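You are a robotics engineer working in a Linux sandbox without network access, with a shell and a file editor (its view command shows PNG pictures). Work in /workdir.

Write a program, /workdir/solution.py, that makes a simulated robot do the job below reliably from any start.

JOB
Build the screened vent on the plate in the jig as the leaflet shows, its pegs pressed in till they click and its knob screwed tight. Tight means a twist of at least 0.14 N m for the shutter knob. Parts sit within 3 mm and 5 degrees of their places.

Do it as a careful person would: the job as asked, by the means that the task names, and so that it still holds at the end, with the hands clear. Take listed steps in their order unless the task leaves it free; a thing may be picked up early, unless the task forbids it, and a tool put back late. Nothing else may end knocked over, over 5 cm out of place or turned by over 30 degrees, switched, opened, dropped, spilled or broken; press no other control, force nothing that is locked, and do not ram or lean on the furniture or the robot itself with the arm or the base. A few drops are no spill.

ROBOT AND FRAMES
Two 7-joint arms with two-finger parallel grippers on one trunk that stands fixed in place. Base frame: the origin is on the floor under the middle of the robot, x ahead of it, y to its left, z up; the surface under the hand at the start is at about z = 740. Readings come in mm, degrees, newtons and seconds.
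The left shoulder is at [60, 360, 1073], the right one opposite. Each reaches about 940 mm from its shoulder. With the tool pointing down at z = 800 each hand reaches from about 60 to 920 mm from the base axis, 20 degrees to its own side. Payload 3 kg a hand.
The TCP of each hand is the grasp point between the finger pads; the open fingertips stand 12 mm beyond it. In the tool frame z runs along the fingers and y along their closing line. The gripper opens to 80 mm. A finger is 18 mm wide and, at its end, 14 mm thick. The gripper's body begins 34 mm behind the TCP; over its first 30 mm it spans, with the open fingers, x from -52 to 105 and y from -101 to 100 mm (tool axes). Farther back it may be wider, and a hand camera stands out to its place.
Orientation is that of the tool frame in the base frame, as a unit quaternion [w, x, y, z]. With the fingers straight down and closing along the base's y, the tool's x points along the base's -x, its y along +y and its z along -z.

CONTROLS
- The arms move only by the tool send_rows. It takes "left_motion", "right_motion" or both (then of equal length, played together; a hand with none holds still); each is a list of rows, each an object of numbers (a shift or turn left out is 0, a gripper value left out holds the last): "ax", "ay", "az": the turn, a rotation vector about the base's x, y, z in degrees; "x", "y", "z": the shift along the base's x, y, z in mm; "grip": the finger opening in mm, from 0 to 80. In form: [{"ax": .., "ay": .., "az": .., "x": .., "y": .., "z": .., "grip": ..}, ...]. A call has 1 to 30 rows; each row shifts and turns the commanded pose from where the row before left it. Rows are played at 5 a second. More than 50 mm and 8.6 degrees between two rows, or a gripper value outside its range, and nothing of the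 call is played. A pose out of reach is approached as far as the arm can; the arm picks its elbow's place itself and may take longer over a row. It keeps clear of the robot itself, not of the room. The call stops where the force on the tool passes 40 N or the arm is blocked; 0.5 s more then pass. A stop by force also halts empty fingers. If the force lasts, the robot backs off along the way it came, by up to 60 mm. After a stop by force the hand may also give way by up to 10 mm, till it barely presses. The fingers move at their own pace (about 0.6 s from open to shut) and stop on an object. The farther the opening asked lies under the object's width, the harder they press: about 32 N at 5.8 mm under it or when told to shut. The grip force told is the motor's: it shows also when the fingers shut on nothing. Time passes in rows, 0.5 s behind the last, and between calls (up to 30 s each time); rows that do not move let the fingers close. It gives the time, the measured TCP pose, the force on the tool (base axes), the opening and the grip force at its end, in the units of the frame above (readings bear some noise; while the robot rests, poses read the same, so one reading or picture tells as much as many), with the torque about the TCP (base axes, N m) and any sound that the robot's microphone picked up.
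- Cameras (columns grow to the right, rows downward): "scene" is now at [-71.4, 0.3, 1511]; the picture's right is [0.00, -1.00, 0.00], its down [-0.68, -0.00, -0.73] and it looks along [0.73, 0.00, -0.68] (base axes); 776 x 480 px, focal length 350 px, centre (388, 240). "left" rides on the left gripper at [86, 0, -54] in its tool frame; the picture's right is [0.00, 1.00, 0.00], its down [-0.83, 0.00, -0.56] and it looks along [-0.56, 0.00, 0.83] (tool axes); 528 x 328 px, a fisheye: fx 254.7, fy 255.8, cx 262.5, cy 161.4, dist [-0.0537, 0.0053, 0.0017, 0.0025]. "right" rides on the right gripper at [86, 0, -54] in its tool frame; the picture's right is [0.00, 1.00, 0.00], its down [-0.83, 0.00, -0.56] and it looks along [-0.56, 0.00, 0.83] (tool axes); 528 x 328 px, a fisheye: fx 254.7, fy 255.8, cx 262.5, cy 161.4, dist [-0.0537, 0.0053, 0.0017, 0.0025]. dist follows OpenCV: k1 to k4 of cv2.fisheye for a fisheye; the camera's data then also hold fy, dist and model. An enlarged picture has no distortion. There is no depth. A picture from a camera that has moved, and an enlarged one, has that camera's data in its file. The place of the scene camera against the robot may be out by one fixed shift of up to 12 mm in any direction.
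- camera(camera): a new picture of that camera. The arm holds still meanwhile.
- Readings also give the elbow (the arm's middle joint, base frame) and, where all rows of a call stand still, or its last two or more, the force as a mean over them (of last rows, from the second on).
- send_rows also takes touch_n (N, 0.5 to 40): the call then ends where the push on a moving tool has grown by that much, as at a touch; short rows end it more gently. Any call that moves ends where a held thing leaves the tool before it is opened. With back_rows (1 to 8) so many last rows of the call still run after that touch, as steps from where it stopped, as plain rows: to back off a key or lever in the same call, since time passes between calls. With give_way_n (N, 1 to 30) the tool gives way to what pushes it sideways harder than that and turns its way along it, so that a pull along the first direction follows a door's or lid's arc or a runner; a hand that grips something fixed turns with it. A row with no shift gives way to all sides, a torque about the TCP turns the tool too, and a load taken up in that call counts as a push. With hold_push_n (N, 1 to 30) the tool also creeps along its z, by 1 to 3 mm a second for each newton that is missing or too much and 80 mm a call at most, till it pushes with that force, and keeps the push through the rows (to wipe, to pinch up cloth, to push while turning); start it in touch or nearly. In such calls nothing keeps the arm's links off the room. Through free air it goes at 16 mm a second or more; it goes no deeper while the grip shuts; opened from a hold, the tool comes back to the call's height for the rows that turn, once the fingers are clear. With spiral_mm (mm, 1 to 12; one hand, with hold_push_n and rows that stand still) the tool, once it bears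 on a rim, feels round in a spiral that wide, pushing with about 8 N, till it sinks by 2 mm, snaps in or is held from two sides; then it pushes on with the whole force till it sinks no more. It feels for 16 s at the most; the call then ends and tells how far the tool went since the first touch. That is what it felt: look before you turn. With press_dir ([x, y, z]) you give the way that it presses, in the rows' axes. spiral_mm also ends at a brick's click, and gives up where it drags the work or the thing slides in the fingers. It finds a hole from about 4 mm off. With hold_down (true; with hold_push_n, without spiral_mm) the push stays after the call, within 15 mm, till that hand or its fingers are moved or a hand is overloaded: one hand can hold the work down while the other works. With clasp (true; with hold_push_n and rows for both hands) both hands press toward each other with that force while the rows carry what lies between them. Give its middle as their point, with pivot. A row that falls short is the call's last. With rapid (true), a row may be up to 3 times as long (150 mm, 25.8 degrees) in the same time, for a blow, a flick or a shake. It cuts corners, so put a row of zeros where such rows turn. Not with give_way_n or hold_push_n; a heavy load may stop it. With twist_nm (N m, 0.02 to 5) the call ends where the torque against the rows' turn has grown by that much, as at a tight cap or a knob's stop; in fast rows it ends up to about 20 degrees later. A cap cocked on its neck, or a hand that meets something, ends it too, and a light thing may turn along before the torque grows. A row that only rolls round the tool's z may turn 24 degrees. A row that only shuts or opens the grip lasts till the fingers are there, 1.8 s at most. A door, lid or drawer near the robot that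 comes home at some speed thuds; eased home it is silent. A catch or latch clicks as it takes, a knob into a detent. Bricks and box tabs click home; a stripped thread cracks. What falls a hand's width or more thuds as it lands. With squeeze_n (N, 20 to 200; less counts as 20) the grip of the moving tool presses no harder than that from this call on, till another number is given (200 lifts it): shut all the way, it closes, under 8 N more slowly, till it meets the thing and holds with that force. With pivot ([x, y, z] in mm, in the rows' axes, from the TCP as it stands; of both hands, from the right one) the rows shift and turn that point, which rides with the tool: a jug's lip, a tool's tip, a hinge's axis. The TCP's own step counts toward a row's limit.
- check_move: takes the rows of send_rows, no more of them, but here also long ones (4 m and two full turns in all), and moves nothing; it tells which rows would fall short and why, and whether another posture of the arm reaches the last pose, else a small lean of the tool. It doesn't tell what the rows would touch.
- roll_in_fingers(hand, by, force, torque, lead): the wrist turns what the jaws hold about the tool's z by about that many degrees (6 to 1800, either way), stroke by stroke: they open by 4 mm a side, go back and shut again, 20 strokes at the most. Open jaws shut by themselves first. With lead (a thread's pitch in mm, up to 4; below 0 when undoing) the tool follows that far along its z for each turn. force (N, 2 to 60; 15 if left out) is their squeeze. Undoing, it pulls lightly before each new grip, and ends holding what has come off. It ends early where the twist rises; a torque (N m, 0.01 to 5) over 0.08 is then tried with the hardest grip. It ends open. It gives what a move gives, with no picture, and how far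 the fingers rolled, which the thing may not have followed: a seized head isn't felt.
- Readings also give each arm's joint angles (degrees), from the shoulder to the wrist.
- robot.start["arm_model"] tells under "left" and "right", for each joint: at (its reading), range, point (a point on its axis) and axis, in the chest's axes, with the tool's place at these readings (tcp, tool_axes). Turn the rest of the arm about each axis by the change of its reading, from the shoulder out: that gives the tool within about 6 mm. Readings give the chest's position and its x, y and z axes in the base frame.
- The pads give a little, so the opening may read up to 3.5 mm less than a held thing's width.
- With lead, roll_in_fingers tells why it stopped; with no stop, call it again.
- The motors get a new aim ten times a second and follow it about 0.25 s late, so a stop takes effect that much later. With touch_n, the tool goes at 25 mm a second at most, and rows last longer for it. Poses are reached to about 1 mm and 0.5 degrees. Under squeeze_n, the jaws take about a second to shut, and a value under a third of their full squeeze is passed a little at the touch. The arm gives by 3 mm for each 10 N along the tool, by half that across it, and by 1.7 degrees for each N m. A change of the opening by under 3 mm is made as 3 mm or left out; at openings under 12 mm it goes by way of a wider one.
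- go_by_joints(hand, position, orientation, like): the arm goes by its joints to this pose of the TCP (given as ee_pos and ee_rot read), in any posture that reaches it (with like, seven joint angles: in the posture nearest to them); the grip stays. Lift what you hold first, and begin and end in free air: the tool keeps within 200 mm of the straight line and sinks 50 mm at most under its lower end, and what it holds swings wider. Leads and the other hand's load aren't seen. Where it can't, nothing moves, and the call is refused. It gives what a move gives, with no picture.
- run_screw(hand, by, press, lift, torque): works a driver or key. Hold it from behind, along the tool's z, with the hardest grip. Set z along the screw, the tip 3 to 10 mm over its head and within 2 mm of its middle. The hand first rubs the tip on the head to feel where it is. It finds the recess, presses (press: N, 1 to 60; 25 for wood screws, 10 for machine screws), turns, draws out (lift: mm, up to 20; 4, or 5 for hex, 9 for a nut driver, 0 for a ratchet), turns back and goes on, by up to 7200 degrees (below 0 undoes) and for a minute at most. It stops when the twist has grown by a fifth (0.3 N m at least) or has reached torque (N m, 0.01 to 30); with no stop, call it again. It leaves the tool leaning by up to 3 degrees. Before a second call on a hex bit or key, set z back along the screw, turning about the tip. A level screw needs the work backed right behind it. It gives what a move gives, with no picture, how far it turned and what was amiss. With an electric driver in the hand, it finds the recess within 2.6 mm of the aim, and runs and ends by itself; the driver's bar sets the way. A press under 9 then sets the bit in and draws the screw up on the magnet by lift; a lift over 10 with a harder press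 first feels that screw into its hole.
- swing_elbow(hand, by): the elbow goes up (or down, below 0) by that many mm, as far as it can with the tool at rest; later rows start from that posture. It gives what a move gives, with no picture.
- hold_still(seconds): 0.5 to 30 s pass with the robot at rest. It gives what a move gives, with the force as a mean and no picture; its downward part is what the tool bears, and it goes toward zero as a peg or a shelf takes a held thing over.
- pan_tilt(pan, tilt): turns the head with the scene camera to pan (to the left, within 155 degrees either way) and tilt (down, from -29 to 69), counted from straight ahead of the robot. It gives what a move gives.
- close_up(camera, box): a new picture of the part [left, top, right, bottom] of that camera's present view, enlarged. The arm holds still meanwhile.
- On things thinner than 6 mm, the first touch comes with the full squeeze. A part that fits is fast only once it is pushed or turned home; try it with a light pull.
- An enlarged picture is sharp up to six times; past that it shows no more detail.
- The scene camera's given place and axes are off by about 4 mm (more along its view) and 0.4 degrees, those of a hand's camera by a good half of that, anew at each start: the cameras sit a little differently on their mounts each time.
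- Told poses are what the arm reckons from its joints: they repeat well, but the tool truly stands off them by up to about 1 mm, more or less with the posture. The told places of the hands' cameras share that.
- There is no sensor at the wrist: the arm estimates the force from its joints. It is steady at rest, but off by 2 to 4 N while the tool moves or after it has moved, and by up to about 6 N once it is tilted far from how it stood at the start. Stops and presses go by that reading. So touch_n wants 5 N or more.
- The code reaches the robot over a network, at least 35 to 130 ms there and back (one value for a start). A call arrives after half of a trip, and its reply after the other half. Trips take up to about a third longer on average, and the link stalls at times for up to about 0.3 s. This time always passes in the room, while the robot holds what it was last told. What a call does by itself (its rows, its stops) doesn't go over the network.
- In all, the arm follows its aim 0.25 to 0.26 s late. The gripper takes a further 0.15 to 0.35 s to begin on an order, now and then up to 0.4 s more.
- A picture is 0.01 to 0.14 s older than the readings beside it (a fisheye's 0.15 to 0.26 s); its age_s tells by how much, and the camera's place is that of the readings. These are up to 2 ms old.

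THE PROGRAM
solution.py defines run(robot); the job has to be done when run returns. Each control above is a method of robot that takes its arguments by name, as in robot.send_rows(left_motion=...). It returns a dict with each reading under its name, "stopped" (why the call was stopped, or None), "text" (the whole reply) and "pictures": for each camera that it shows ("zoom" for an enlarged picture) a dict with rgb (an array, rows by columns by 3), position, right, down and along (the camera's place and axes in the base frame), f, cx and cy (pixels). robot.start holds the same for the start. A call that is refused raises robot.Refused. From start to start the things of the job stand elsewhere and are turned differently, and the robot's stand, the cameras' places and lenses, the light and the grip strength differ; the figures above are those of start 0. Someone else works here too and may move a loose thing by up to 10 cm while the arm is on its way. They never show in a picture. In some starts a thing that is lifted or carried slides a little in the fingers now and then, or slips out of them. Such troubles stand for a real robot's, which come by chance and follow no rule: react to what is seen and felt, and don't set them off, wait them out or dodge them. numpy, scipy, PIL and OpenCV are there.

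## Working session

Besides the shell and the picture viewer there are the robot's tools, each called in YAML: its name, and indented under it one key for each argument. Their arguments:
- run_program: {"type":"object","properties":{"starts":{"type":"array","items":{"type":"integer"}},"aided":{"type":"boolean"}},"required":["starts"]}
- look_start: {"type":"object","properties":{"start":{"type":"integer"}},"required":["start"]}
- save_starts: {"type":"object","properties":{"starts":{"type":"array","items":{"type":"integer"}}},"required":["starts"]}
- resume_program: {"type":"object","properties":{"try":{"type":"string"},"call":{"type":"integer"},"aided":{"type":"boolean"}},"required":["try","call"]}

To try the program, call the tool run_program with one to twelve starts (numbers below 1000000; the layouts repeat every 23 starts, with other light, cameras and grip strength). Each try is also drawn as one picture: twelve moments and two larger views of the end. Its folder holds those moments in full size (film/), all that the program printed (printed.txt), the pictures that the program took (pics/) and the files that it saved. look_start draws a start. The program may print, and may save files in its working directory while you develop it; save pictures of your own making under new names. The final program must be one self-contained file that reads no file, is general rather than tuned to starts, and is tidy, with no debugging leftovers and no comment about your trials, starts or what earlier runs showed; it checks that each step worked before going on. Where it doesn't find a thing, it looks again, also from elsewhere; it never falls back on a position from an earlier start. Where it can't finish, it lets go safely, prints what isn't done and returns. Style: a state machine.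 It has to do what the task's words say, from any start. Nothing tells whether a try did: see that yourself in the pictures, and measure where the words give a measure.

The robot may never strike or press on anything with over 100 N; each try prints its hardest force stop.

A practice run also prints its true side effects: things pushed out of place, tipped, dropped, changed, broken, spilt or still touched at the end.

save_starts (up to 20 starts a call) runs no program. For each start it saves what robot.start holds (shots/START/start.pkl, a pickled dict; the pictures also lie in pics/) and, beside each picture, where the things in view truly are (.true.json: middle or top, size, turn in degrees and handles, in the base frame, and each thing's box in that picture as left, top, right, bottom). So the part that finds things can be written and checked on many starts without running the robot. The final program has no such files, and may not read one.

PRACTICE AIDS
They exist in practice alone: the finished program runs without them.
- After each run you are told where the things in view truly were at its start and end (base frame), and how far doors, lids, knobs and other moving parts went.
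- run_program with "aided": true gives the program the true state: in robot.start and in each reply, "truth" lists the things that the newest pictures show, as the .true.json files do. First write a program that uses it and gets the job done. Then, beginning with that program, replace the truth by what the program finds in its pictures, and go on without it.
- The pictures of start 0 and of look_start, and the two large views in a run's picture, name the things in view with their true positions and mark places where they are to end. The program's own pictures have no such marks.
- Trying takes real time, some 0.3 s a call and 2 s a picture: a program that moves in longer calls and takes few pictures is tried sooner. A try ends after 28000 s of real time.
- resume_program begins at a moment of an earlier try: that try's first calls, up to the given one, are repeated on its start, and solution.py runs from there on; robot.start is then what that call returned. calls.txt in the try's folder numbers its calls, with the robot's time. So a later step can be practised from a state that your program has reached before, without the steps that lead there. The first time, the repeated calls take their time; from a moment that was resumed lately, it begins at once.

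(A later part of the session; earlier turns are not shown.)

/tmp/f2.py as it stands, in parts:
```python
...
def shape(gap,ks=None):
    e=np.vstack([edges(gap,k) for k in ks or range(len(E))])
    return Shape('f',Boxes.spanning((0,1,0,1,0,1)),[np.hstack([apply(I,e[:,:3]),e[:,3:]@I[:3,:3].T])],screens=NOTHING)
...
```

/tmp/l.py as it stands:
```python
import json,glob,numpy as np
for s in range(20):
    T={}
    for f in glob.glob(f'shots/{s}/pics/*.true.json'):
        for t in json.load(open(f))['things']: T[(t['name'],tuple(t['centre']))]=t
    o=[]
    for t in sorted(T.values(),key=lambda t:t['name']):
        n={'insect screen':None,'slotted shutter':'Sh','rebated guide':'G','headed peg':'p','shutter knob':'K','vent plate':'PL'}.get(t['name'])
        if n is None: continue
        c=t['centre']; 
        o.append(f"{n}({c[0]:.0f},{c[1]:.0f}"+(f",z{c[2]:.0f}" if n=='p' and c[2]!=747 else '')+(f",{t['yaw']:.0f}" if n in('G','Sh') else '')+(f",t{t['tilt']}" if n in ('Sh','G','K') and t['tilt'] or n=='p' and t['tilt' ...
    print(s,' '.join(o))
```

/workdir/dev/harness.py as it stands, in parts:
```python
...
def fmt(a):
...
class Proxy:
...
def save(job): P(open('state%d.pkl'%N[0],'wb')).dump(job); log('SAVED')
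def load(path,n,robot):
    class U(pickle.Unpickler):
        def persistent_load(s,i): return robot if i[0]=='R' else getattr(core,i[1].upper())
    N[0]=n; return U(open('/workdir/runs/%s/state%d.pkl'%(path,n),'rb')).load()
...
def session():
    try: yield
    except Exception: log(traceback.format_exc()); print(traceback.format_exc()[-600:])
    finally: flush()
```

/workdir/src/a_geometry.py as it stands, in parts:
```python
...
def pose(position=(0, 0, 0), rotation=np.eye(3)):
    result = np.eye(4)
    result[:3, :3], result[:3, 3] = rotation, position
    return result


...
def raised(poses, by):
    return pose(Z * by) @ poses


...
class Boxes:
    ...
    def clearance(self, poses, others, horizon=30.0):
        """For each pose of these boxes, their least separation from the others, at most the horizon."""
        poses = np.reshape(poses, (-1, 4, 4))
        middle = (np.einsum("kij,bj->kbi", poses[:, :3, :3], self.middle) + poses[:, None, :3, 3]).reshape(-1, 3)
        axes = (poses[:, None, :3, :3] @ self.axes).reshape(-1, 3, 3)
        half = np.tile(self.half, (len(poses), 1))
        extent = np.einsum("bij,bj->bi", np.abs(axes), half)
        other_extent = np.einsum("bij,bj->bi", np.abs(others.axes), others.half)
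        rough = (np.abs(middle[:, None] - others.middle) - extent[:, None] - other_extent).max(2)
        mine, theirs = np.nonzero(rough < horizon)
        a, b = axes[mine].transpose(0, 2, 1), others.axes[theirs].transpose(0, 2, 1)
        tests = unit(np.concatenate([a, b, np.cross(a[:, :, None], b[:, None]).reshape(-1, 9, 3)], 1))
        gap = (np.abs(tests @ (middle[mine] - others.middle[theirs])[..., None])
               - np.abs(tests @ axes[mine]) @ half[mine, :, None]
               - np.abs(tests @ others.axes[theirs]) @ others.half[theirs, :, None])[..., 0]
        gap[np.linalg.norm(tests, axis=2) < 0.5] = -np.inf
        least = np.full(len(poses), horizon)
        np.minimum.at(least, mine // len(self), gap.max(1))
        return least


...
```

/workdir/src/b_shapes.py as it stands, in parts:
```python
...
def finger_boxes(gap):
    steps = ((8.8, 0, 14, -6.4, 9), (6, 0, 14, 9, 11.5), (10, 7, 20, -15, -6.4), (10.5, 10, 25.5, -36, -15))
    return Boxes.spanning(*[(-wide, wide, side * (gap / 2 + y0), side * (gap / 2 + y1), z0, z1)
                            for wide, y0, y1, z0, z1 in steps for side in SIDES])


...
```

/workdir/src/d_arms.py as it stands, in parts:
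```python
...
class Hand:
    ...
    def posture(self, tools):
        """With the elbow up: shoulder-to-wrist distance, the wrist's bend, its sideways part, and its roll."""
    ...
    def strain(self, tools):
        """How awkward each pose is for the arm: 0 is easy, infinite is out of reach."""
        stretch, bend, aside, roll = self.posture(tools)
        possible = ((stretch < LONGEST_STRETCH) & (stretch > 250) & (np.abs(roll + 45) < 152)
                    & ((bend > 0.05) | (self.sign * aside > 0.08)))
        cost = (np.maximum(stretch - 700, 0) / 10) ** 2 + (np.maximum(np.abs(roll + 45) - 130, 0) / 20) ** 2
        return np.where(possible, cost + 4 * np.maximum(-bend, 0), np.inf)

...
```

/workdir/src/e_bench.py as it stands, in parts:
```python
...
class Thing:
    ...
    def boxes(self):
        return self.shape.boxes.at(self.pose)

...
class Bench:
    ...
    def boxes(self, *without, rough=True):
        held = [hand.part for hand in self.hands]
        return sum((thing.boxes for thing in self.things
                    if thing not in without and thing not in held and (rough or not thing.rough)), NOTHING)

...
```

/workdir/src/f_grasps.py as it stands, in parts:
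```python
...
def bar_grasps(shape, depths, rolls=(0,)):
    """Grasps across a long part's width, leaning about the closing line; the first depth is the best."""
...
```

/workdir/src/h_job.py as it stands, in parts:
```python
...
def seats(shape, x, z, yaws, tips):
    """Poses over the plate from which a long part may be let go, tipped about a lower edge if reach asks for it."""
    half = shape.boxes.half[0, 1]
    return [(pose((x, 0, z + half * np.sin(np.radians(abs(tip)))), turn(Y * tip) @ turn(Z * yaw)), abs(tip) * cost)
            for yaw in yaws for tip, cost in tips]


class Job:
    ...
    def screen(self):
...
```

```bash
cd /workdir && cat src/f_grasps.py src/g_handling.py src/h_job.py
```

```text
# ---------------------------------------------------------------- grasps

TIP_CENTRE, TIP_RADIUS = np.array([0, 0, 7.0]), 4.5
BODY = PALM + WRIST + CAMERA_BODY


class Grasps(NamedTuple):
    """Tool poses in a part's frame, the part's width there, the opening to come with, and what each costs."""
    tools: np.ndarray
    widths: np.ndarray
    openings: np.ndarray
    costs: np.ndarray

    @classmethod
    def of(cls, entries):
        return cls(*(np.array(column) for column in zip(*entries)))

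    def best(self, costs, count):
        """The cheapest few at the given costs."""
        order = np.argsort(costs)[:count]
        order = order[np.isfinite(costs[order])]
        return Grasps(self.tools[order], self.widths[order], self.openings[order], costs[order])


class Plan(NamedTuple):
    """Which hand takes a part how, and the pose that it is to bring it to."""
    cost: float = np.inf
    hand: Hand = None
    grasp: np.ndarray = None
    width: float = 0.0
    opening: float = 0.0
    goal: np.ndarray = None


def cheapest(plans):
    return min(plans, key=lambda plan: plan.cost, default=Plan())


def fingertips_at(point, rotation):
    """The tool pose that has the lowest line of the pads at the point."""
    drop = TIP_RADIUS + 4.25 * abs(rotation[2, 0])
    return pose(np.add(point, Z * drop) - rotation @ TIP_CENTRE, rotation)


def bar_grasps(shape, depths, rolls=(0,)):
    """Grasps across a long part's width, leaning about the closing line; the first depth is the best."""
    length, width, high = 2 * shape.boxes.half[0]
    return Grasps.of(
        (fingertips_at((share * length, 0, high - depth), turn(X * roll) @ turn(Y * lean) @ turn(Z * flip) @ DOWN),
         width, width + slack,
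         (share / 0.25) ** 2 + (lean / 28) ** 2 + (roll / 6) ** 2 + 2 * (1 - depth / depths[0]) + (slack < 8))
        for share in np.linspace(-0.36, 0.36, 9) for lean in (-40, -30, -20, -10, 0, 10, 20, 30, 40)
        for flip in (0, 180) for depth in depths for roll in rolls for slack in (5, 9))


def knob_grasps(leans):
    return Grasps.of((fingertips_at(Z * 19, turn(Z * yaw) @ turn(Y * lean) @ DOWN), 31, 31 + slack,
                      (lean / 28) ** 2 + (slack < 8))
                     for yaw in range(0, 360, 15) for lean in leans for slack in (6, 12))


def peg_grasps_to_insert():
    """Grasps of the head, slanting toward the tip, with the camera behind the head."""
    def tool(slant):
        rotation = turn(Y * (8 - slant)) @ turn(Y * -8) @ DOWN
        return pose(-rotation @ (2.5, 0, 5.2), rotation)
    return Grasps.of((tool(slant), 16, 16 + slack, ((slant - 54) / 8) ** 2 + (slack < 8))
                     for slant in (50, 54, 60) for slack in (6, 10))


def peg_grasps_to_carry(peg):
    """Grasps of a lying peg by its head, by its shank or by its two ends."""
    entries, back = [], inverse(peg)
    along = heading(peg[:3, 2])
    for (z, width, depth, yaw), skew, lean, flip, slack in itertools.product(
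            ((0, 16, 6, 0), (0, 16, 3.5, 0), (-13, 8, 4.3, 0), (-20, 8, 3.3, 0), (-15, PEG_LONG, 4, 90)),
            (-20, 0, 20), (-45, -30, -15, 0, 15, 30, 45), (0, 180), (6, 10)):
        if skew == 0 or width < PEG_LONG:
            rotation = turn(Z * (along + yaw + skew)) @ turn(Y * lean) @ turn(Z * flip) @ DOWN
            entries.append((back @ fingertips_at(apply(peg, Z * z) - Z * depth, rotation), width,
                            width + slack + abs(skew) / 4,
                            (lean / 28) ** 2 + (skew / 14) ** 2 + (slack < 8) + 1.5 * (depth < 6)))
    return Grasps.of(entries)


def rate(hand, grasps, t, obstacles, own):
    """The cost of each grasp of a part at pose t, by reach and clearance; infinite where it cannot be made."""
    tools = t @ grasps.tools
    costs = hand.strain(tools) if len(tools) else np.zeros(0)
    for opening in np.unique(grasps.openings):
        some = np.isfinite(costs) & (grasps.openings == opening)
        if some.any():
            fingers = finger_boxes(opening)
            below = fingers.clearance(tools[some], obstacles, 1)
            aside = fingers.clearance(raised(tools[some], 4), obstacles, 4)
            body = BODY.clearance(tools[some], obstacles + own.at(t), 14)
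            costs[some] += np.where((below > 0.1) & (aside > 0.8) & (body > 2.5),
                                    0.7 * (4 - aside) + ((14 - body) / 8) ** 2, np.inf)
    return costs

# ---------------------------------------------------------------- taking and putting down

HOVER = 45.0
STAGING_COST = 4.0
STAGES = [np.array([x, y, TABLE_HEIGHT]) for x in (480, 420, 540) for y in range(-330, 331, 55)]


def grasps_to_carry(part):
    if part.shape is PEG:
        return peg_grasps_to_carry(part.pose)
    if part.shape is KNOB:
        return knob_grasps((-45, -30, -15, 0, 15, 30, 45))
    depths = {SCREEN: (4.2,), SHUTTER: (9.5, 7), GUIDE: (14, 9, 5)}[part.shape]
    return bar_grasps(part.shape, depths, (0,) if part.shape is SCREEN else (0, -8, 8, -14, 14))


class Handling:
    """Plans and makes the moves that bring a part from one place to another."""

    def __init__(self, bench):
        self.bench = bench

    def rate(self, hand, grasps, part, t):
        return rate(hand, grasps, t, self.bench.boxes(part) + TABLE, part.shape.boxes)

    def endings(self, part, grasps, goals):
        """For each hand, each grasp's least cost at the goals (pairs of pose and cost), and which goal that is."""
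        table = {hand: np.array([self.rate(hand, grasps, part, t) + cost for t, cost in goals])
                 for hand in self.bench.hands}
        return {hand: (grasps.costs + costs.min(0), costs.argmin(0)) for hand, costs in table.items()}

    def plan_direct(self, part, grasps, goals, endings):
        plans = []
        for hand, (costs, which) in endings.items():
            costs = costs + self.rate(hand, grasps, part, part.pose)
            i = costs.argmin()
            plans.append(Plan(costs[i], hand, grasps.tools[i], grasps.widths[i], grasps.openings[i],
                              goals[which[i]][0]))
        return cheapest(plans)

    def free_stages(self, part):
        """Poses on the table, near the robot, where the part would lie well clear of everything."""
        yaws = range(0, 360, 30) if part.shape is not KNOB else (0,)
        others, places = self.bench.boxes(part), []
        for place in sorted(STAGES, key=lambda place: abs(place[1] - part.middle[1] / 2) + 3 * abs(place[0] - 480)):
            poses = np.array([lying(part.shape, place, yaw) for yaw in yaws])
            poses = poses[part.shape.boxes.clearance(poses, others, 50) >= 50]
            places += [poses] if len(poses) else []
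        return places

    def plan_by_stages(self, part, grasps, endings):
        """The best move to a free place from which the part can be taken on to its goal."""
        carry = grasps_to_carry(part)
        firsts = {hand: carry.best(carry.costs + self.rate(hand, carry, part, part.pose), 40)
                  for hand in self.bench.hands}
        lasts = {hand: grasps.best(costs, 25) for hand, (costs, _) in endings.items()}
        plans = []
        for rank, poses in enumerate(self.free_stages(part)[:14]):
            for t in poses:
                onward = min(np.min(last.costs + self.rate(hand, last, part, t), initial=np.inf)
                             for hand, last in lasts.items())
                for hand, first in firsts.items():
                    if np.isfinite(onward) and len(first.costs):
                        costs = first.costs + self.rate(hand, first, part, t)
                        i = costs.argmin()
                        cost = costs[i] + onward + 0.1 * rank + apart(part.pose, t)[1] / 400
                        plans.append(Plan(cost, hand, first.tools[i], first.widths[i], first.openings[i], t))
            if rank >= 2 and np.isfinite(cheapest(plans).cost):
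                break
        return cheapest(plans)

    def see_thing(self, view, thing, expected, hand=None):
        """Fits a standing thing in one view, close to where it is expected."""
        small = len(thing.shape.profile) > 0
        freedom = (3, 3, 0.3, 0.2, 0.2, 4) if small else (3, 3, 2, 0.15, 0.15, 2)
        held = hand.load.at(view.tool).grown(1) if hand else NOTHING
        return fit(thing.shape, expected, [view], self.bench.blockers(thing) + held, freedom)

    def see_held(self, hand, view):
        """Measures how the part sits in the fingers."""
        shape, expected = hand.part.shape, view.tool @ inverse(hand.grasp)
        freedom = (3, 1, 3, 1, 4, 1) if shape not in (PEG, KNOB) else (1.5, 0.5, 1.5, 0.1, 0.1, 0.1)
        seen = fit(shape, expected, [view], NOTHING, freedom, 2.5, view.tool[:3, :3])
        if seen.score > 0.7 * HABITS[shape].least_score:
            hand.grasp = inverse(seen.pose) @ view.tool
        return seen

    def pick(self, part, plan):
        """Takes a part and lifts it a little; false if it no longer lay as planned."""
        hand = plan.hand
        if hand.gap < 70:
            hand.grip(80)
        self.bench.travel(hand, raised(part.pose @ plan.grasp, HOVER))
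        around = part.boxes.grown(8).corners().reshape(-1, 3)
        view = hand.look(around)
        seen = self.see_thing(view, part, part.pose)
        if seen.score < 0.7 * HABITS[part.shape].least_score or apart(seen.pose, part.pose)[0] > 5:
            return False
        hand.grip(plan.opening)
        target = seen.pose @ plan.grasp
        hand.shift(view.tool, raised(target, 12), 12, touch_n=12)
        if hand.correct(target, 2.5, touch_n=9):
            raise Trouble(f"the fingers met something beside the {part.shape.name}")
        for _ in range(3 * (part.shape not in (PEG, KNOB))):
            view = hand.look(around)
            seen = self.see_thing(view, part, seen.pose)
            target = seen.pose @ plan.grasp
            lack = target[:3, 3] - view.tool[:3, 3]
            if abs(lack[2]) < 0.5 and np.linalg.norm(lack) < 1.2:
                break
            hand.shift(view.tool, shifted(view.tool, 0.8 * lack), 2, touch_n=9)
        hand.grip(0)
        if not -4 < hand.gap - plan.width < 2.5:
            raise Trouble(f"the fingers missed the {part.shape.name}")
        hand.part, hand.grasp = part, plan.grasp
        stopped = hand.move(raised(hand.aim, 25), 6)
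        if stopped:
            raise Trouble(stopped)
        self.see_held(hand, hand.look(hand.load.at(hand.tool).grown(8).corners().reshape(-1, 3)))
        return True

    def let_go(self, hand, opening):
        part = hand.part
        part.put(hand.tool @ inverse(hand.grasp))
        hand.part = None
        hand.grip(opening)
        hand.move(raised(hand.aim, HOVER), 12)

    def set_down(self, plan):
        """Lays the held part on the table at the plan's goal."""
        hand, part = plan.hand, plan.hand.part
        target = plan.goal @ hand.grasp
        self.bench.travel(hand, raised(target, HOVER))
        hand.correct(raised(target, 8), 12)
        hand.correct(target, 1.5, touch_n=6)
        self.let_go(hand, plan.opening + 4)
        part.pose = plan.goal

    def stage(self, part, plan):
        if self.pick(part, plan):
            self.set_down(plan)

    def fetch(self, part, grasps, goals):
        """Takes a part so that it can go to one of the goals, laying it down and taking it anew if that is better."""
        endings = self.endings(part, grasps, goals)
        for attempt in range(6):
            self.bench.locate(part)
            direct = self.plan_direct(part, grasps, goals, endings)
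            floor = min(costs.min() for costs, _ in endings.values())
            staged = Plan()
            if direct.cost > floor + STAGING_COST * (1 + attempt):
                staged = self.plan_by_stages(part, grasps, endings)
            if staged.cost + STAGING_COST < direct.cost:
                self.stage(part, staged)
            elif np.isinf(direct.cost):
                raise Trouble(f"the {part.shape.name} cannot be taken where it lies")
            elif self.pick(part, direct):
                return direct
        raise Trouble(f"the {part.shape.name} could not be taken")

    def line_up(self, hand, base, goal, tolerance, tries=5):
        """Brings the held part to a pose given in the frame of a standing thing, seeing both in one picture."""
        for attempt in range(tries):
            held = hand.load.at(hand.tool).grown(45).corners().reshape(-1, 3)
            view = hand.look(held)
            self.see_held(hand, view)
            target = self.see_thing(view, base, base.pose, hand).pose @ goal @ hand.grasp
            shift, spin = (step[0] for step in steps([view.tool @ inverse(hand.grasp), target @ inverse(hand.grasp)]))
            ends = [shift + side * np.radians(np.cross(spin, (base.pose @ goal)[:3, 0])) * hand.part.shape.boxes.half[0, 0]
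                    for side in SIDES]
            log('   lack', shift.round(2), spin.round(2))
            if np.abs(np.array(ends) / (1, 1, 3)).max() < tolerance:
                return True
            stopped = hand.shift(view.tool, between(view.tool, target, 1 if attempt == 0 else 0.7)[0], 4, touch_n=10)
            if stopped:
                raise Trouble(stopped)
        return False

# ---------------------------------------------------------------- the job

POCKET_DEEP = 5.5


def seats(shape, x, z, yaws, tips):
    """Poses over the plate from which a long part may be let go, tipped about a lower edge if reach asks for it."""
    half = shape.boxes.half[0, 1]
    return [(pose((x, 0, z + half * np.sin(np.radians(abs(tip)))), turn(Y * tip) @ turn(Z * yaw)), abs(tip) * cost)
            for yaw in yaws for tip, cost in tips]


class Job:
    def __init__(self, robot):
        self.bench = Bench(Link(robot))
        self.handling = Handling(self.bench)

    @property
    def jig(self):
        return self.bench.all(JIG)[0]

    def prepare(self):
        for hand in self.bench.hands:
            self.bench.park(hand)
            hand.calibrate()
        self.bench.survey()

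    def bring(self, part, grasps, goals):
        """Fetches a part and holds it over one of the goals, which are given in the jig's frame."""
        plan = self.handling.fetch(part, grasps, [(self.jig.pose @ t, cost) for t, cost in goals])
        self.bench.travel(plan.hand, raised(plan.goal @ plan.hand.grasp, 25))
        return plan, inverse(self.jig.pose) @ plan.goal

    def screen(self):
        part = self.bench.all(SCREEN)[0]
        plan, goal = self.bring(part, bar_grasps(SCREEN, (3.2,)), seats(SCREEN, 0, -1.2, (90, -90), [(0, 0)]))
        hand = plan.hand
        self.handling.line_up(hand, self.jig, raised(goal, 10), 1.0, 2)
        self.handling.line_up(hand, self.jig, raised(goal, 3.5), 0.4, 8)
        log(hand.move(raised(hand.aim, -5.5), 0.7, rest=2, touch_n=6))
        self.handling.see_held(hand, hand.look(hand.load.at(hand.tool).grown(30).corners().reshape(-1, 3)))
        self.handling.let_go(hand, plan.opening)
        self.bench.measure(part)
        log(fmt(inverse(self.jig.pose) @ part.pose))
```

```bash
cd /workdir && cat dev/harness.py dev/core.py dev/pics.py
```

```text
"""dev only: logs calls, draws fits, saves state for resume"""
import sys,time,pickle,os,traceback,contextlib
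import core
from core import *
LOG=open('log.txt','w',buffering=1); N=[0]; DRAWN=[]; DEPTH=[0]; TRUTH=[None]
def log(*a): print('%4d'%N[0],' '*DEPTH[0],*a,file=LOG)
core.log=log
def fmt(a):
    if isinstance(a,np.ndarray):
        if a.shape==(4,4): return '<%.1f %.1f %.1f y%.1f z%s>'%(*a[:3,3],heading(a[:3,1])-90,np.round(a[:3,2],2).tolist())
        return str(np.round(a,1).tolist()) if a.size<7 else 'arr'
    if isinstance(a,Thing): return a.shape.name+fmt(a.pose)
    if isinstance(a,Shape): return a.name
    if isinstance(a,Hand): return a.side
    if isinstance(a,Fit): return 'Fit %.2f n%d %s'%(a.score,a.count,fmt(a.pose))
    if isinstance(a,Plan): return 'Plan %.1f %s g%s op%.0f goal%s'%(a.cost,fmt(a.hand),fmt(a.grasp),a.opening,fmt(a.goal))
    if isinstance(a,(float,np.floating)): return '%.2f'%a
    if isinstance(a,(bool,np.bool_,int,str,type(None))): return str(a)
    if isinstance(a,(list,tuple)) and len(a)<4 and type(a) in (list,tuple): return '['+', '.join(map(fmt,a))+']'
    return '.'
class Proxy:
    def __init__(s,r): s.r=r; s.start=r.start; s.Refused=r.Refused
    def __getattr__(s,n):
        if n.startswith('__') or n=='r': raise AttributeError(n)
        def f(**k):
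            N[0]+=1; r=getattr(s.r,n)(**k)
            if n!='close_up':
                h='left' if 'left_motion' in k or k.get('hand')=='left' else 'right'
                o={a:b for a,b in k.items() if not a.endswith('motion')}
                extra=[l for l in r['text'].split('\n') if not l.startswith(('left_','right_','clock','chest','head')) and l.strip()]
                if o or r['stopped'] or any(w in r['text'] for w in ('click','thud','crack','short')) or VERBOSE:
                    log('  >',n,h,len(k.get(h+'_motion',[])),o,r[h+'_ee_pos'],'F',r[h+'_contact_force'],'T',r[h+'_torque'],'gap',r[h+'_finger_gap'],' | '.join(extra)[:260])
            if r.get('truth'): TRUTH[0]=r['truth']
            return r
        return f
VERBOSE=False
def trace(owner,names):
    for n in names.split():
        def mk(f,n):
            def g(*a,**k):
                args=' '.join(fmt(x) for x in list(a)+list(k.values()) if fmt(x)!='.'); t0=time.process_time()
                if n.lower() not in QUIET: log(n,args)
                DEPTH[0]+=1
                try: r=f(*a,**k)
                finally: DEPTH[0]-=1
                if r is not None and fmt(r)!='.': log(' =',n if n in QUIET else '',fmt(r),'(%.0fs)'%(time.process_time()-t0) if time.process_time()-t0>4 else '')
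                return r
            return g
        if hasattr(owner,n): setattr(owner,n,mk(getattr(owner,n),n))
QUIET=set('recognise plan_direct plan_by_stages see_held see_thing'.split())
_fit=core.fit
def fit2(shape,start,views,blockers=NOTHING,*a,**k):
    F=_fit(shape,start,views,blockers,*a,**k)
    for v in views:
        b=v.__dict__.setdefault('best',{})
        if shape.name not in b or F.score>b[shape.name][1].score: b[shape.name]=(shape,F,blockers)
    return F
core.fit=fit2
_init=View.__init__
def flush(keep=0):
    os.makedirs('v',exist_ok=True)
    while len(DRAWN)>keep:
        n,v=DRAWN.pop(0); im=rgb_of(v); txt=str(n)
        for sh,F,bl in v.__dict__.get('best',{}).values(): draw(im,v,sh,F.pose,blockers=bl); txt+=' %s %.2f'%(sh.name[:3],F.score)
        cv2.imwrite('v/%04d.jpg'%n,label(im,txt)[...,::-1])
        if v.tool is not None: pickle.dump(dict(rgb=rgb_of(v),f=v.f,cx=v.centre[0],cy=v.centre[1],camera=v.camera,tool=v.tool,blockers=(v.blockers.middle,v.blockers.axes,v.blockers.half),best={k:(F.pose,F.score) for k,(s,F,b) in v.__dict__.get('best',{}).items()},truth=v.truth),open('v/%04d.pkl'%n,'wb')) if KEEP else None
KEEP=True
def init2(s,*a,**k): _init(s,*a,**k); s.truth=TRUTH[0]; DRAWN.append((N[0],s)); flush(12)
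View.__init__=init2
class P(pickle.Pickler):
    def persistent_id(s,o): return ('S',o.name) if isinstance(o,Shape) else ('R',) if isinstance(o,Proxy) else None
def save(job): P(open('state%d.pkl'%N[0],'wb')).dump(job); log('SAVED')
def load(path,n,robot):
    class U(pickle.Unpickler):
        def persistent_load(s,i): return robot if i[0]=='R' else getattr(core,i[1].upper())
    N[0]=n; return U(open('/workdir/runs/%s/state%d.pkl'%(path,n),'rb')).load()
trace(Bench,'measure recognise adopt search sweep survey locate')
trace(Hand,"calibrate"); trace(Handling,"plan_direct plan_by_stages see_held see_thing pick set_down let_go line_up fetch"); core.fmt=fmt
@contextlib.contextmanager
def session():
    try: yield
    except Exception: log(traceback.format_exc()); print(traceback.format_exc()[-600:])
    finally: flush()
import glob as _g
for _f in sorted(_g.glob('/workdir/src/[a-z]_*.py')): exec(compile(open(_f).read(),_f,'exec'))
import pickle
def W(n,im): cv2.imwrite(n,np.ascontiguousarray(im[...,::-1]))
def rgb_of(v): return v.shade.astype('u1')
def draw(im,view,shape,t,col=(255,0,0),blockers=NOTHING):
    p,w=view.outline(shape,t,blockers)
    for u in view.project(p): cv2.circle(im,(int((u[0]-.5)*16),int((u[1]-.5)*16)),14,col,-1,cv2.LINE_AA,4)
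    return im
def tile(ims,cols,size=None):
    if size: ims=[cv2.resize(i,(int(i.shape[1]*size/i.shape[0]),size),interpolation=cv2.INTER_AREA) for i in ims]
    H=max(i.shape[0] for i in ims); Wd=max(i.shape[1] for i in ims); M=np.zeros((H*((len(ims)+cols-1)//cols),Wd*cols,3),'u1')
    for k,i in enumerate(ims): M[k//cols*H:k//cols*H+i.shape[0],k%cols*Wd:k%cols*Wd+i.shape[1]]=i
    return M
def label(im,s): cv2.putText(im,s,(4,18),0,0.6,(0,0,255),2); return im
def show(t): return '%7.1f %7.1f %6.1f yaw %6.1f z:%s'%(*t[:3,3],heading(t[:3,0]),np.round(t[:3,2],3))
def campose(z): return pose(z['position'],np.column_stack([z['right'],z['down'],z['along']]))
def calib(zs):
    V=[View(z,np.eye(4)) for z in zs]; sh=finger_shape(80)
    F=max((fit(sh,pose(p),V,freedom=(3,3,4,.25,.25,.25),reach=1.5) for p in itertools.product((-2.5,0,2.5),(-2.5,0,2.5),(-5,0,5))),key=lambda f:f.score)
    return inverse(fit(sh,F.pose,V,freedom=(3,3,4,.25,.25,.25),reach=.8).pose)
def mkview(z,C=np.eye(4)):
    cam=campose(z)
    if 'tool' not in z: return View(z,cam)
    T=cam@inverse(CAMERA_MOUNT); return View(z,cam@C,(finger_boxes(z['gap']).grown(.7)+PALM[:2]).at(T),T)
np.set_printoptions(suppress=True,linewidth=160)
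import sys,glob,os; sys.path.insert(0,'/workdir/dev')
from core import *
d=glob.glob('/workdir/runs/%s*'%sys.argv[1])[0]; cols=int(sys.argv[2]); size=int(sys.argv[3])
F=sorted(glob.glob(d+'/v/*.jpg')); sel=[]
for a in sys.argv[4:]:
    lo,hi=(a.split('-')+[a])[:2]; sel+=[f for f in F if int(lo)<=int(f[-8:-4])<=int(hi)]
if os.path.exists('/tmp/a.png'): os.remove('/tmp/a.png')
W('/tmp/a.png',tile([cv2.imread(f)[...,::-1] for f in sel],cols,size))
```

```bash
cd /workdir && ls runs/013_start0 runs/013_start0/v | head -70; cat runs/013_start0/log.txt | tail -60; python3 /tmp/l.py | head -80; nproc
```

```text
runs/013_start0:
calls.txt
film
film.png
log.txt
pics
printed.txt
solution.py
state73.pkl
v

runs/013_start0/v:
0003.jpg
0006.jpg
0007.jpg
0009.jpg
0009.pkl
0011.jpg
0011.pkl
0013.jpg
0013.pkl
0015.jpg
0015.pkl
0017.jpg
0017.pkl
0019.jpg
0019.pkl
0021.jpg
0021.pkl
0024.jpg
0024.pkl
0026.jpg
0026.pkl
0028.jpg
0028.pkl
0030.jpg
0030.pkl
0032.jpg
0032.pkl
0034.jpg
0034.pkl
0036.jpg
0036.pkl
0038.jpg
0039.jpg
0040.jpg
0041.jpg
0042.jpg
0043.jpg
0044.jpg
0045.jpg
0047.jpg
0047.pkl
0049.jpg
0049.pkl
0052.jpg
0052.pkl
0054.jpg
0054.pkl
0057.jpg
0057.pkl
0059.jpg
0059.pkl
0061.jpg
0061.pkl
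0063.jpg
0063.pkl
0066.jpg
0066.pkl
0068.jpg
  49    sweep knob 1 [809.8, -31.8, 762.6]
  49    =  True 
  49   search peg 4 [729.8, -31.8, 762.6]
  49    adopt peg <606.6 154.2 748.0 y-53.2 z[0.59, -0.8, 0.11]>
  49     measure peg<606.6 154.2 748.0 y-53.2 z[0.59, -0.8, 0.11]>
  52       = recognise Fit 0.67 n107 <599.8 157.9 747.2 y-53.4 z[0.58, -0.79, 0.19]> 
  54      =  True 
  54     =  True 
  54    adopt peg <575.1 -97.9 748.0 y-259.2 z[-0.18, 0.97, 0.18]>
  54     measure peg<575.1 -97.9 748.0 y-259.2 z[-0.18, 0.97, 0.18]>
  57       = recognise Fit 0.63 n120 <567.9 -96.2 747.1 y-260.6 z[-0.16, 0.98, 0.12]> 
  59      =  True 
  59     =  True 
  59    adopt peg <584.1 -173.1 748.0 y-216.3 z[-0.81, 0.59, 0.02]>
  59     measure peg<584.1 -173.1 748.0 y-216.3 z[-0.81, 0.59, 0.02]>
  61       = recognise Fit 0.57 n132 <577.0 -172.6 748.0 y-210.6 z[-0.85, 0.5, 0.14]> 
  63      =  True 
  63     =  True 
  63    adopt peg <570.6 -97.6 748.0 y-261.3 z[-0.15, 0.98, 0.1]>
  63     =  False 
  63    adopt peg <578.6 191.1 748.0 y-227.9 z[-0.66, 0.73, 0.18]>
  63     measure peg<578.6 191.1 748.0 y-227.9 z[-0.66, 0.73, 0.18]>
  66       = recognise Fit 0.15 n96 <577.2 190.5 747.8 y-232.3 z[-0.61, 0.78, 0.14]> 
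  66      =  False 
  66     =  False 
  66    adopt peg <584.3 175.1 748.0 y-210.9 z[-0.85, 0.51, 0.12]>
  66     =  False 
  66    sweep peg 4 [729.8, -31.8, 762.6]
  68     adopt peg <708.5 -16.0 752.6 y58.4 z[0.46, 0.76, 0.46]>
  68      measure peg<708.5 -16.0 752.6 y58.4 z[0.46, 0.76, 0.46]>
  71        = recognise Fit 0.51 n108 <708.3 -17.5 745.3 y53.6 z[0.58, 0.78, 0.23]> 
  73       =  True 
  73      =  True 
  73    =  True (4s)
  73  SAVED
  73  fetch screen<809.0 187.1 753.5 y-0.2 z[-0.0, -0.0, 1.0]> [[<809.8 -31.8 766.8 y-270.0 z[0.0, 0.0, 1.0]>, 0], [<809.8 -31.8 766.8 y-90.0 z[0.0, 0.0, 1.0]>, 0]]
  73   locate screen<809.0 187.1 753.5 y-0.2 z[-0.0, -0.0, 1.0]>
  73    measure screen<809.0 187.1 753.5 y-0.2 z[-0.0, -0.0, 1.0]>
  76      = recognise Fit 0.83 n292 <809.1 187.2 753.7 y-0.3 z[0.0, 0.0, 1.0]> 
  78     =  True 
  78    = plan_direct Plan inf left g<-58.5 0.0 14.4 y0.0 z[0.64, 0.0, -0.77]> op51 goal<809.8 -31.8 766.8 y-270.0 z[0.0, 0.0, 1.0]> 
  78  Traceback (most recent call last):
  File "/workdir/dev/harness.py", line 81, in session
    try: yield
         ^^^^^
  File "solution.py", line 5, in run
    j=Job(Proxy(robot)); j.prepare(); save(j); j.screen(); save(j)
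                                               ~~~~~~~~^^
  File "/workdir/src/h_job.py", line 37, in screen
    plan, goal = self.bring(part, bar_grasps(SCREEN, (3.2,)), seats(SCREEN, 0, -1.2, (90, -90), [(0, 0)]))
                 ~~~~~~~~~~^^^^^^^^^^^^^^^^^^^^^^^^^^^^^^^^^^^^^^^^^^^^^^^^^^^^^^^^^^^^^^^^^^^^^^^^^^^^^^^
  File "/workdir/src/h_job.py", line 31, in bring
    plan = self.handling.fetch(part, grasps, [(self.jig.pose @ t, cost) for t, cost in goals])
  File "/workdir/dev/harness.py", line 44, in g
    try: r=f(*a,**k)
           ~^^^^^^^^
  File "/workdir/src/g_handling.py", line 157, in fetch
    raise Trouble(f"the {part.shape.name} cannot be taken where it lies")
core.Trouble: the screen cannot be taken where it lies

0 p(572,-110) p(591,-180) p(593,170) p(700,-29) G(778,-210,-4) G(844,-379,128) K(657,-303) Sh(726,310,122,t7) PL(810,-30)
1 p(501,-7) p(655,-167) p(679,106,z749,t95) p(754,148) G(744,-237,-7) G(770,-346,-177) K(615,34) Sh(802,299,171) PL(810,-30)
2 p(558,-61) p(659,-64) p(697,94) p(625,275) G(765,-151,13) G(853,-237,2) K(586,78) Sh(758,427,117,t7) PL(810,70)
3 p(801,256,z752) p(587,-202) p(574,1) p(655,102,z750,t96) G(800,-225,0) G(742,-372,135) K(780,122) Sh(897,292,-59,t5) PL(810,-30)
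4 p(662,94,z749,t95) p(667,393) p(751,317,z754,t111) p(625,202) G(700,-37,8) G(800,-134,12) K(909,194) Sh(790,492,-46)
5 p(758,243) p(700,151) p(634,-5) p(709,-13) G(748,-208,-10) G(860,-324,-177) K(563,84) Sh(794,332,161,t10) PL(810,-30)
6 p(730,223) p(631,160) p(627,-24) p(562,19) G(641,-137,172) G(728,-289,-25) K(878,-139) Sh(839,412,86,t8) PL(810,70)
7 p(713,83,z752,t103) p(592,92) p(555,-166) p(915,-137) G(821,-232,1) G(826,-409,-145) K(582,-42) Sh(789,319,-36,t9) PL(810,-30)
8 p(669,261) p(627,-269) p(755,117) p(558,59) G(773,-218,-4) G(898,-301,-8) K(845,-390) Sh(811,301,-49) PL(810,-30)
9 p(620,-160) p(740,73) p(653,-255) p(577,31) G(834,-249,2) G(697,-378,-26) K(569,-57) Sh(775,230,-33) PL(810,-80)
10 p(579,90) p(566,164) p(619,-160) p(654,-50) G(850,-137,178) G(814,-230,-14) K(613,3) Sh(699,371,-93) PL(810,70)
11 p(595,-139) p(707,-18) p(685,148) p(709,-86) G(795,-275,-13) G(882,-407,-166) K(591,-213) Sh(744,275,-147,t6) PL(810,-80)
12 p(698,-48) p(751,122) p(553,-101) p(652,-133) G(784,-210,179) G(886,-399,-90) K(663,161) Sh(833,337,65,t7)
13 p(571,-48) p(554,-93) p(619,179) p(710,-120) G(704,-229,-1) G(741,-334,-1) K(648,-108) Sh(849,354,47,t6) PL(810,-30)
14 p(584,124) p(559,65) p(680,266) p(718,-151,z754,t113) G(768,-341,179) G(602,-240,79) K(564,-39) Sh(793,361,-88,t6)
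15 p(670,97) p(600,76) p(914,-367) p(595,3) G(806,-263,4) G(738,-390,33) K(622,-187) Sh(771,284,169,t5) PL(810,-80)
16 p(600,124) p(713,125) p(636,217) p(631,-36) G(631,-239,103) G(826,-411,-32) K(680,148) Sh(794,268,21) PL(810,-30)
17 p(581,55) p(525,-110) p(605,214) p(670,-57) G(743,-123,0) G(808,-299,28) K(739,222) Sh(675,341,97) PL(810,70)
18 p(693,370) p(822,236,z749,t92) p(655,-44) p(624,164) G(791,-118,2) G(845,-187,176) K(749,-292) Sh(879,409,6,t7) PL(810,70)
19 p(605,-115) p(562,-25) p(643,21) p(611,82) G(797,-227,-7) G(734,-381,21) K(700,46) Sh(842,358,-136,t5) PL(810,-30)
2
```

View /workdir/start0/pics/000_scene.png

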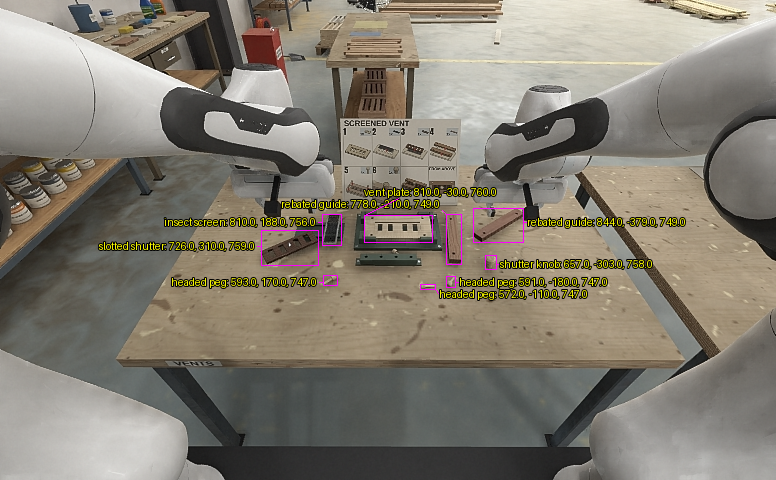

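```bash
mkdir -p /tmp/w && cd /tmp/w && cat > /tmp/t1.py <<'E'
import sys; sys.path.insert(0,'/workdir/dev')
from harness import *
class R: start=None; Refused=Exception
j=load('013_start0',73,None)
for t in j.bench.things: print(fmt(t),t.rough)
part=j.bench.all(SCREEN)[0]
g=bar_grasps(SCREEN,(3.2,))
goals=[(j.jig.pose@t,c) for t,c in seats(SCREEN,0,-1.2,(90,-90),[(0,0)])]
obst=j.bench.boxes(part)+TABLE
for hand in j.bench.hands:
  for t in [goals[0][0],goals[1][0],part.pose]:
    tools=t@g.tools
    st=hand.strain(tools); ok=np.isfinite(st)
    f=finger_boxes(51)
    below=f.clearance(tools,obst,1); aside=f.clearance(raised(tools,4),obst,4); body=BODY.clearance(tools,obst+part.shape.boxes.at(t),14)
    print(hand.side,fmt(t),'reach',ok.sum(),'below',(ok&(below>.1)).sum(),'aside',(ok&(aside>.8)).sum(),'body',(ok&(body>2.5)).sum(),'stretch min',hand.posture(tools)[0].min().round())
    for i in np.nonzero(ok)[0][:60:6]: print('   ',fmt(g.tools[i]),hand.posture(tools[i])[0].round(),below[i].round(1),aside[i].round(1),body[i].round(1))
E
python3 /tmp/t1.py
```

```text
jig<809.8 -31.8 768.0 y0.0 z[0.0, 0.0, 1.0]> False
rack<668.8 0.0 740.0 y-270.0 z[0.0, 0.0, 1.0]> False
screen<809.0 187.1 753.5 y-0.2 z[-0.0, -0.0, 1.0]> False
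shutter<726.2 309.7 747.6 y-237.9 z[-0.14, -0.01, 0.99]> False
guide<843.3 -379.4 740.0 y-232.1 z[0.0, 0.0, 1.0]> False
guide<776.7 -211.1 740.0 y-4.3 z[0.0, 0.0, 1.0]> False
stand<809.0 230.0 740.0 y89.8 z[0.0, 0.0, 1.0]> False
leaflet<959.6 -42.1 740.0 y-0.1 z[-0.0, 0.0, 1.0]> True
knob<656.3 -302.7 740.0 y-0.0 z[0.0, 0.0, 1.0]> False
peg<600.2 157.9 747.9 y-53.4 z[0.59, -0.79, 0.17]> False
peg<567.7 -96.1 748.0 y-260.9 z[-0.16, 0.98, 0.14]> False
peg<577.0 -172.6 748.0 y-210.7 z[-0.85, 0.51, 0.14]> False
peg<708.1 -18.3 748.0 y51.7 z[0.61, 0.78, 0.14]> False
left <809.8 -31.8 766.8 y-270.0 z[0.0, 0.0, 1.0]> reach 20 below 0 aside 20 body 18 stretch min 706.0
    <31.5 0.0 14.4 y0.0 z[-0.64, 0.0, -0.77]> [713.] 0 4 11
    <44.0 0.0 14.5 y-180.0 z[-0.5, 0.0, -0.87]> [713.] 0 4 14
    <57.5 0.0 14.5 y0.0 z[-0.5, 0.0, -0.87]> [709.] 0 4 14
    <58.5 0.0 14.4 y-180.0 z[-0.64, 0.0, -0.77]> [706.] 0 4 8
left <809.8 -31.8 766.8 y-90.0 z[0.0, 0.0, 1.0]> reach 20 below 0 aside 20 body 18 stretch min 706.0
    <-58.5 0.0 14.4 y0.0 z[0.64, 0.0, -0.77]> [706.] 0 4 8
    <-57.5 0.0 14.5 y-180.0 z[0.5, 0.0, -0.87]> [709.] 0 4 14
    <-44.0 0.0 14.5 y0.0 z[0.5, 0.0, -0.87]> [713.] 0 4 14
    <-31.5 0.0 14.4 y-180.0 z[0.64, 0.0, -0.77]> [713.] 0 4 11
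left <809.0 187.1 753.5 y-0.2 z[-0.0, -0.0, 1.0]> reach 192 below 148 aside 164 body 170 stretch min 560.0
    <-58.5 0.0 14.4 y0.0 z[0.64, 0.0, -0.77]> [560.] -3 -1 1
    <-57.5 0.0 14.5 y-180.0 z[0.5, 0.0, -0.87]> [566.] -3 0 14
    <-55.2 0.0 13.9 y0.0 z[0.17, 0.0, -0.98]> [605.] -3 -1 14
    <-54.0 0.0 13.3 y-180.0 z[0.0, 0.0, -1.0]> [636.] -3 -1 14
    <-51.6 0.0 14.3 y0.0 z[-0.34, 0.0, -0.94]> [709.] -2 0 14
    <-45.0 0.0 14.4 y-180.0 z[0.64, 0.0, -0.77]> [572.] 1 4 10
    <-42.9 0.0 14.3 y0.0 z[0.34, 0.0, -0.94]> [593.] 1 4 14
    <-41.7 0.0 13.9 y-180.0 z[0.17, 0.0, -0.98]> [618.] 1 4 14
    <-39.3 0.0 13.9 y0.0 z[-0.17, 0.0, -0.98]> [684.] 1 4 14
    <-31.5 0.0 14.4 y-180.0 z[0.64, 0.0, -0.77]> [584.] 1 4 3
right <809.8 -31.8 766.8 y-270.0 z[0.0, 0.0, 1.0]> reach 84 below 0 aside 84 body 70 stretch min 692.0
    <-58.5 0.0 14.4 y0.0 z[0.64, 0.0, -0.77]> [692.] 0 4 -3
    <-57.5 0.0 14.5 y-180.0 z[0.5, 0.0, -0.87]> [693.] 0 4 14
    <-55.2 0.0 13.9 y0.0 z[0.17, 0.0, -0.98]> [705.] 0 4 14
    <-45.0 0.0 14.4 y-180.0 z[0.64, 0.0, -0.77]> [694.] 0 4 11
    <-42.9 0.0 14.3 y0.0 z[0.34, 0.0, -0.94]> [701.] 0 4 14
    <-41.7 0.0 13.9 y-180.0 z[0.17, 0.0, -0.98]> [709.] 0 4 14
    <-30.5 0.0 14.5 y0.0 z[0.5, 0.0, -0.87]> [699.] 0 4 14
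    <-29.4 0.0 14.3 y-180.0 z[0.34, 0.0, -0.94]> [705.] 0 4 14
    <-18.0 0.0 14.4 y0.0 z[0.64, 0.0, -0.77]> [700.] 0 4 2
    <-17.0 0.0 14.5 y-180.0 z[0.5, 0.0, -0.87]> [703.] 0 4 14
right <809.8 -31.8 766.8 y-90.0 z[0.0, 0.0, 1.0]> reach 84 below 0 aside 84 body 70 stretch min 692.0
    <-22.5 0.0 14.4 y0.0 z[-0.64, 0.0, -0.77]> [710.] 0 4 9
    <-10.0 0.0 14.5 y-180.0 z[-0.5, 0.0, -0.87]> [710.] 0 4 5
    <2.4 0.0 14.3 y0.0 z[-0.34, 0.0, -0.94]> [713.] 0 4 14
    <3.5 0.0 14.5 y-180.0 z[-0.5, 0.0, -0.87]> [706.] 0 4 5
    <15.9 0.0 14.3 y0.0 z[-0.34, 0.0, -0.94]> [709.] 0 4 14
    <17.0 0.0 14.5 y-180.0 z[-0.5, 0.0, -0.87]> [703.] 0 4 14
    <28.2 0.0 13.9 y0.0 z[-0.17, 0.0, -0.98]> [713.] 0 4 14
    <29.4 0.0 14.3 y-180.0 z[-0.34, 0.0, -0.94]> [705.] 0 4 14
    <31.5 0.0 14.4 y0.0 z[-0.64, 0.0, -0.77]> [697.] 0 4 11
    <41.7 0.0 13.9 y-180.0 z[-0.17, 0.0, -0.98]> [709.] 0 4 14
right <809.0 187.1 753.5 y-0.2 z[-0.0, -0.0, 1.0]> reach 0 below 0 aside 0 body 0 stretch min 726.0
```

```bash
cd /workdir && sed -i 's/least = np.full(len(poses), horizon)/least = np.full(len(poses), float(horizon))/' src/a_geometry.py && cd /tmp/w && python3 /tmp/t1.py | grep -v '^    <' | tail -6; cat > /workdir/solution.py <<'E'
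import sys; sys.path.insert(0,'/workdir/dev')
from harness import *
def run(robot):
  with session():
    j=load('013_start0',73,Proxy(robot)); j.screen(); save(j)
E
```

```text
left <809.8 -31.8 766.8 y-270.0 z[0.0, 0.0, 1.0]> reach 20 below 20 aside 20 body 20 stretch min 706.0
left <809.8 -31.8 766.8 y-90.0 z[0.0, 0.0, 1.0]> reach 20 below 20 aside 20 body 20 stretch min 706.0
left <809.0 187.1 753.5 y-0.2 z[-0.0, -0.0, 1.0]> reach 192 below 164 aside 164 body 170 stretch min 560.0
right <809.8 -31.8 766.8 y-270.0 z[0.0, 0.0, 1.0]> reach 84 below 84 aside 84 body 74 stretch min 692.0
right <809.8 -31.8 766.8 y-90.0 z[0.0, 0.0, 1.0]> reach 84 below 84 aside 84 body 74 stretch min 692.0
right <809.0 187.1 753.5 y-0.2 z[-0.0, -0.0, 1.0]> reach 0 below 0 aside 0 body 0 stretch min 726.0
```

resume_program:
  try: "013_start0"
  call: 73
  aided: true

```text
start 0: the program ran to its end; ended at 212 s after 46 calls; force stops 0; side effects: none; picture: runs/014_start0/film.png
truly, at the start (base frame, mm): insect screen middle [810.0, 188.0, 756.0], turned 0.0 degrees; slotted shutter middle [726.0, 310.0, 759.0], turned 122.0 degrees; rebated guide middle [778.0, -210.0, 749.0], turned -4.0 degrees; rebated guide middle [844.0, -379.0, 749.0], turned 128.0 degrees; headed peg middle [572.0, -110.0, 747.0], turned -136.0 degrees; headed peg middle [591.0, -180.0, 747.0], turned -86.0 degrees; headed peg middle [593.0, 170.0, 747.0], turned -179.0 degrees; headed peg middle [700.0, -29.0, 747.0], turned -73.0 degrees; shutter knob middle [657.0, -303.0, 758.0], turned -9.0 degrees; vent plate middle [810.0, -30.0, 760.0], turned -90.0 degrees
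truly, at the end (base frame, mm): insect screen middle [810.0, -30.0, 765.0], turned -90.0 degrees; slotted shutter middle [726.0, 310.0, 759.0], turned 122.0 degrees; rebated guide middle [778.0, -210.0, 749.0], turned -4.0 degrees; rebated guide middle [844.0, -379.0, 749.0], turned 128.0 degrees; headed peg middle [572.0, -110.0, 747.0], turned -136.0 degrees; headed peg middle [591.0, -180.0, 747.0], turned -86.0 degrees; headed peg middle [593.0, 170.0, 747.0], turned -179.0 degrees; headed peg middle [700.0, -29.0, 747.0], turned -73.0 degrees; shutter knob middle [657.0, -303.0, 758.0], turned -9.0 degrees; vent plate middle [810.0, -30.0, 760.0], turned -90.0 degrees; leaflet middle [1054.0, -42.0, 873.0], turned -90.0 degrees
```

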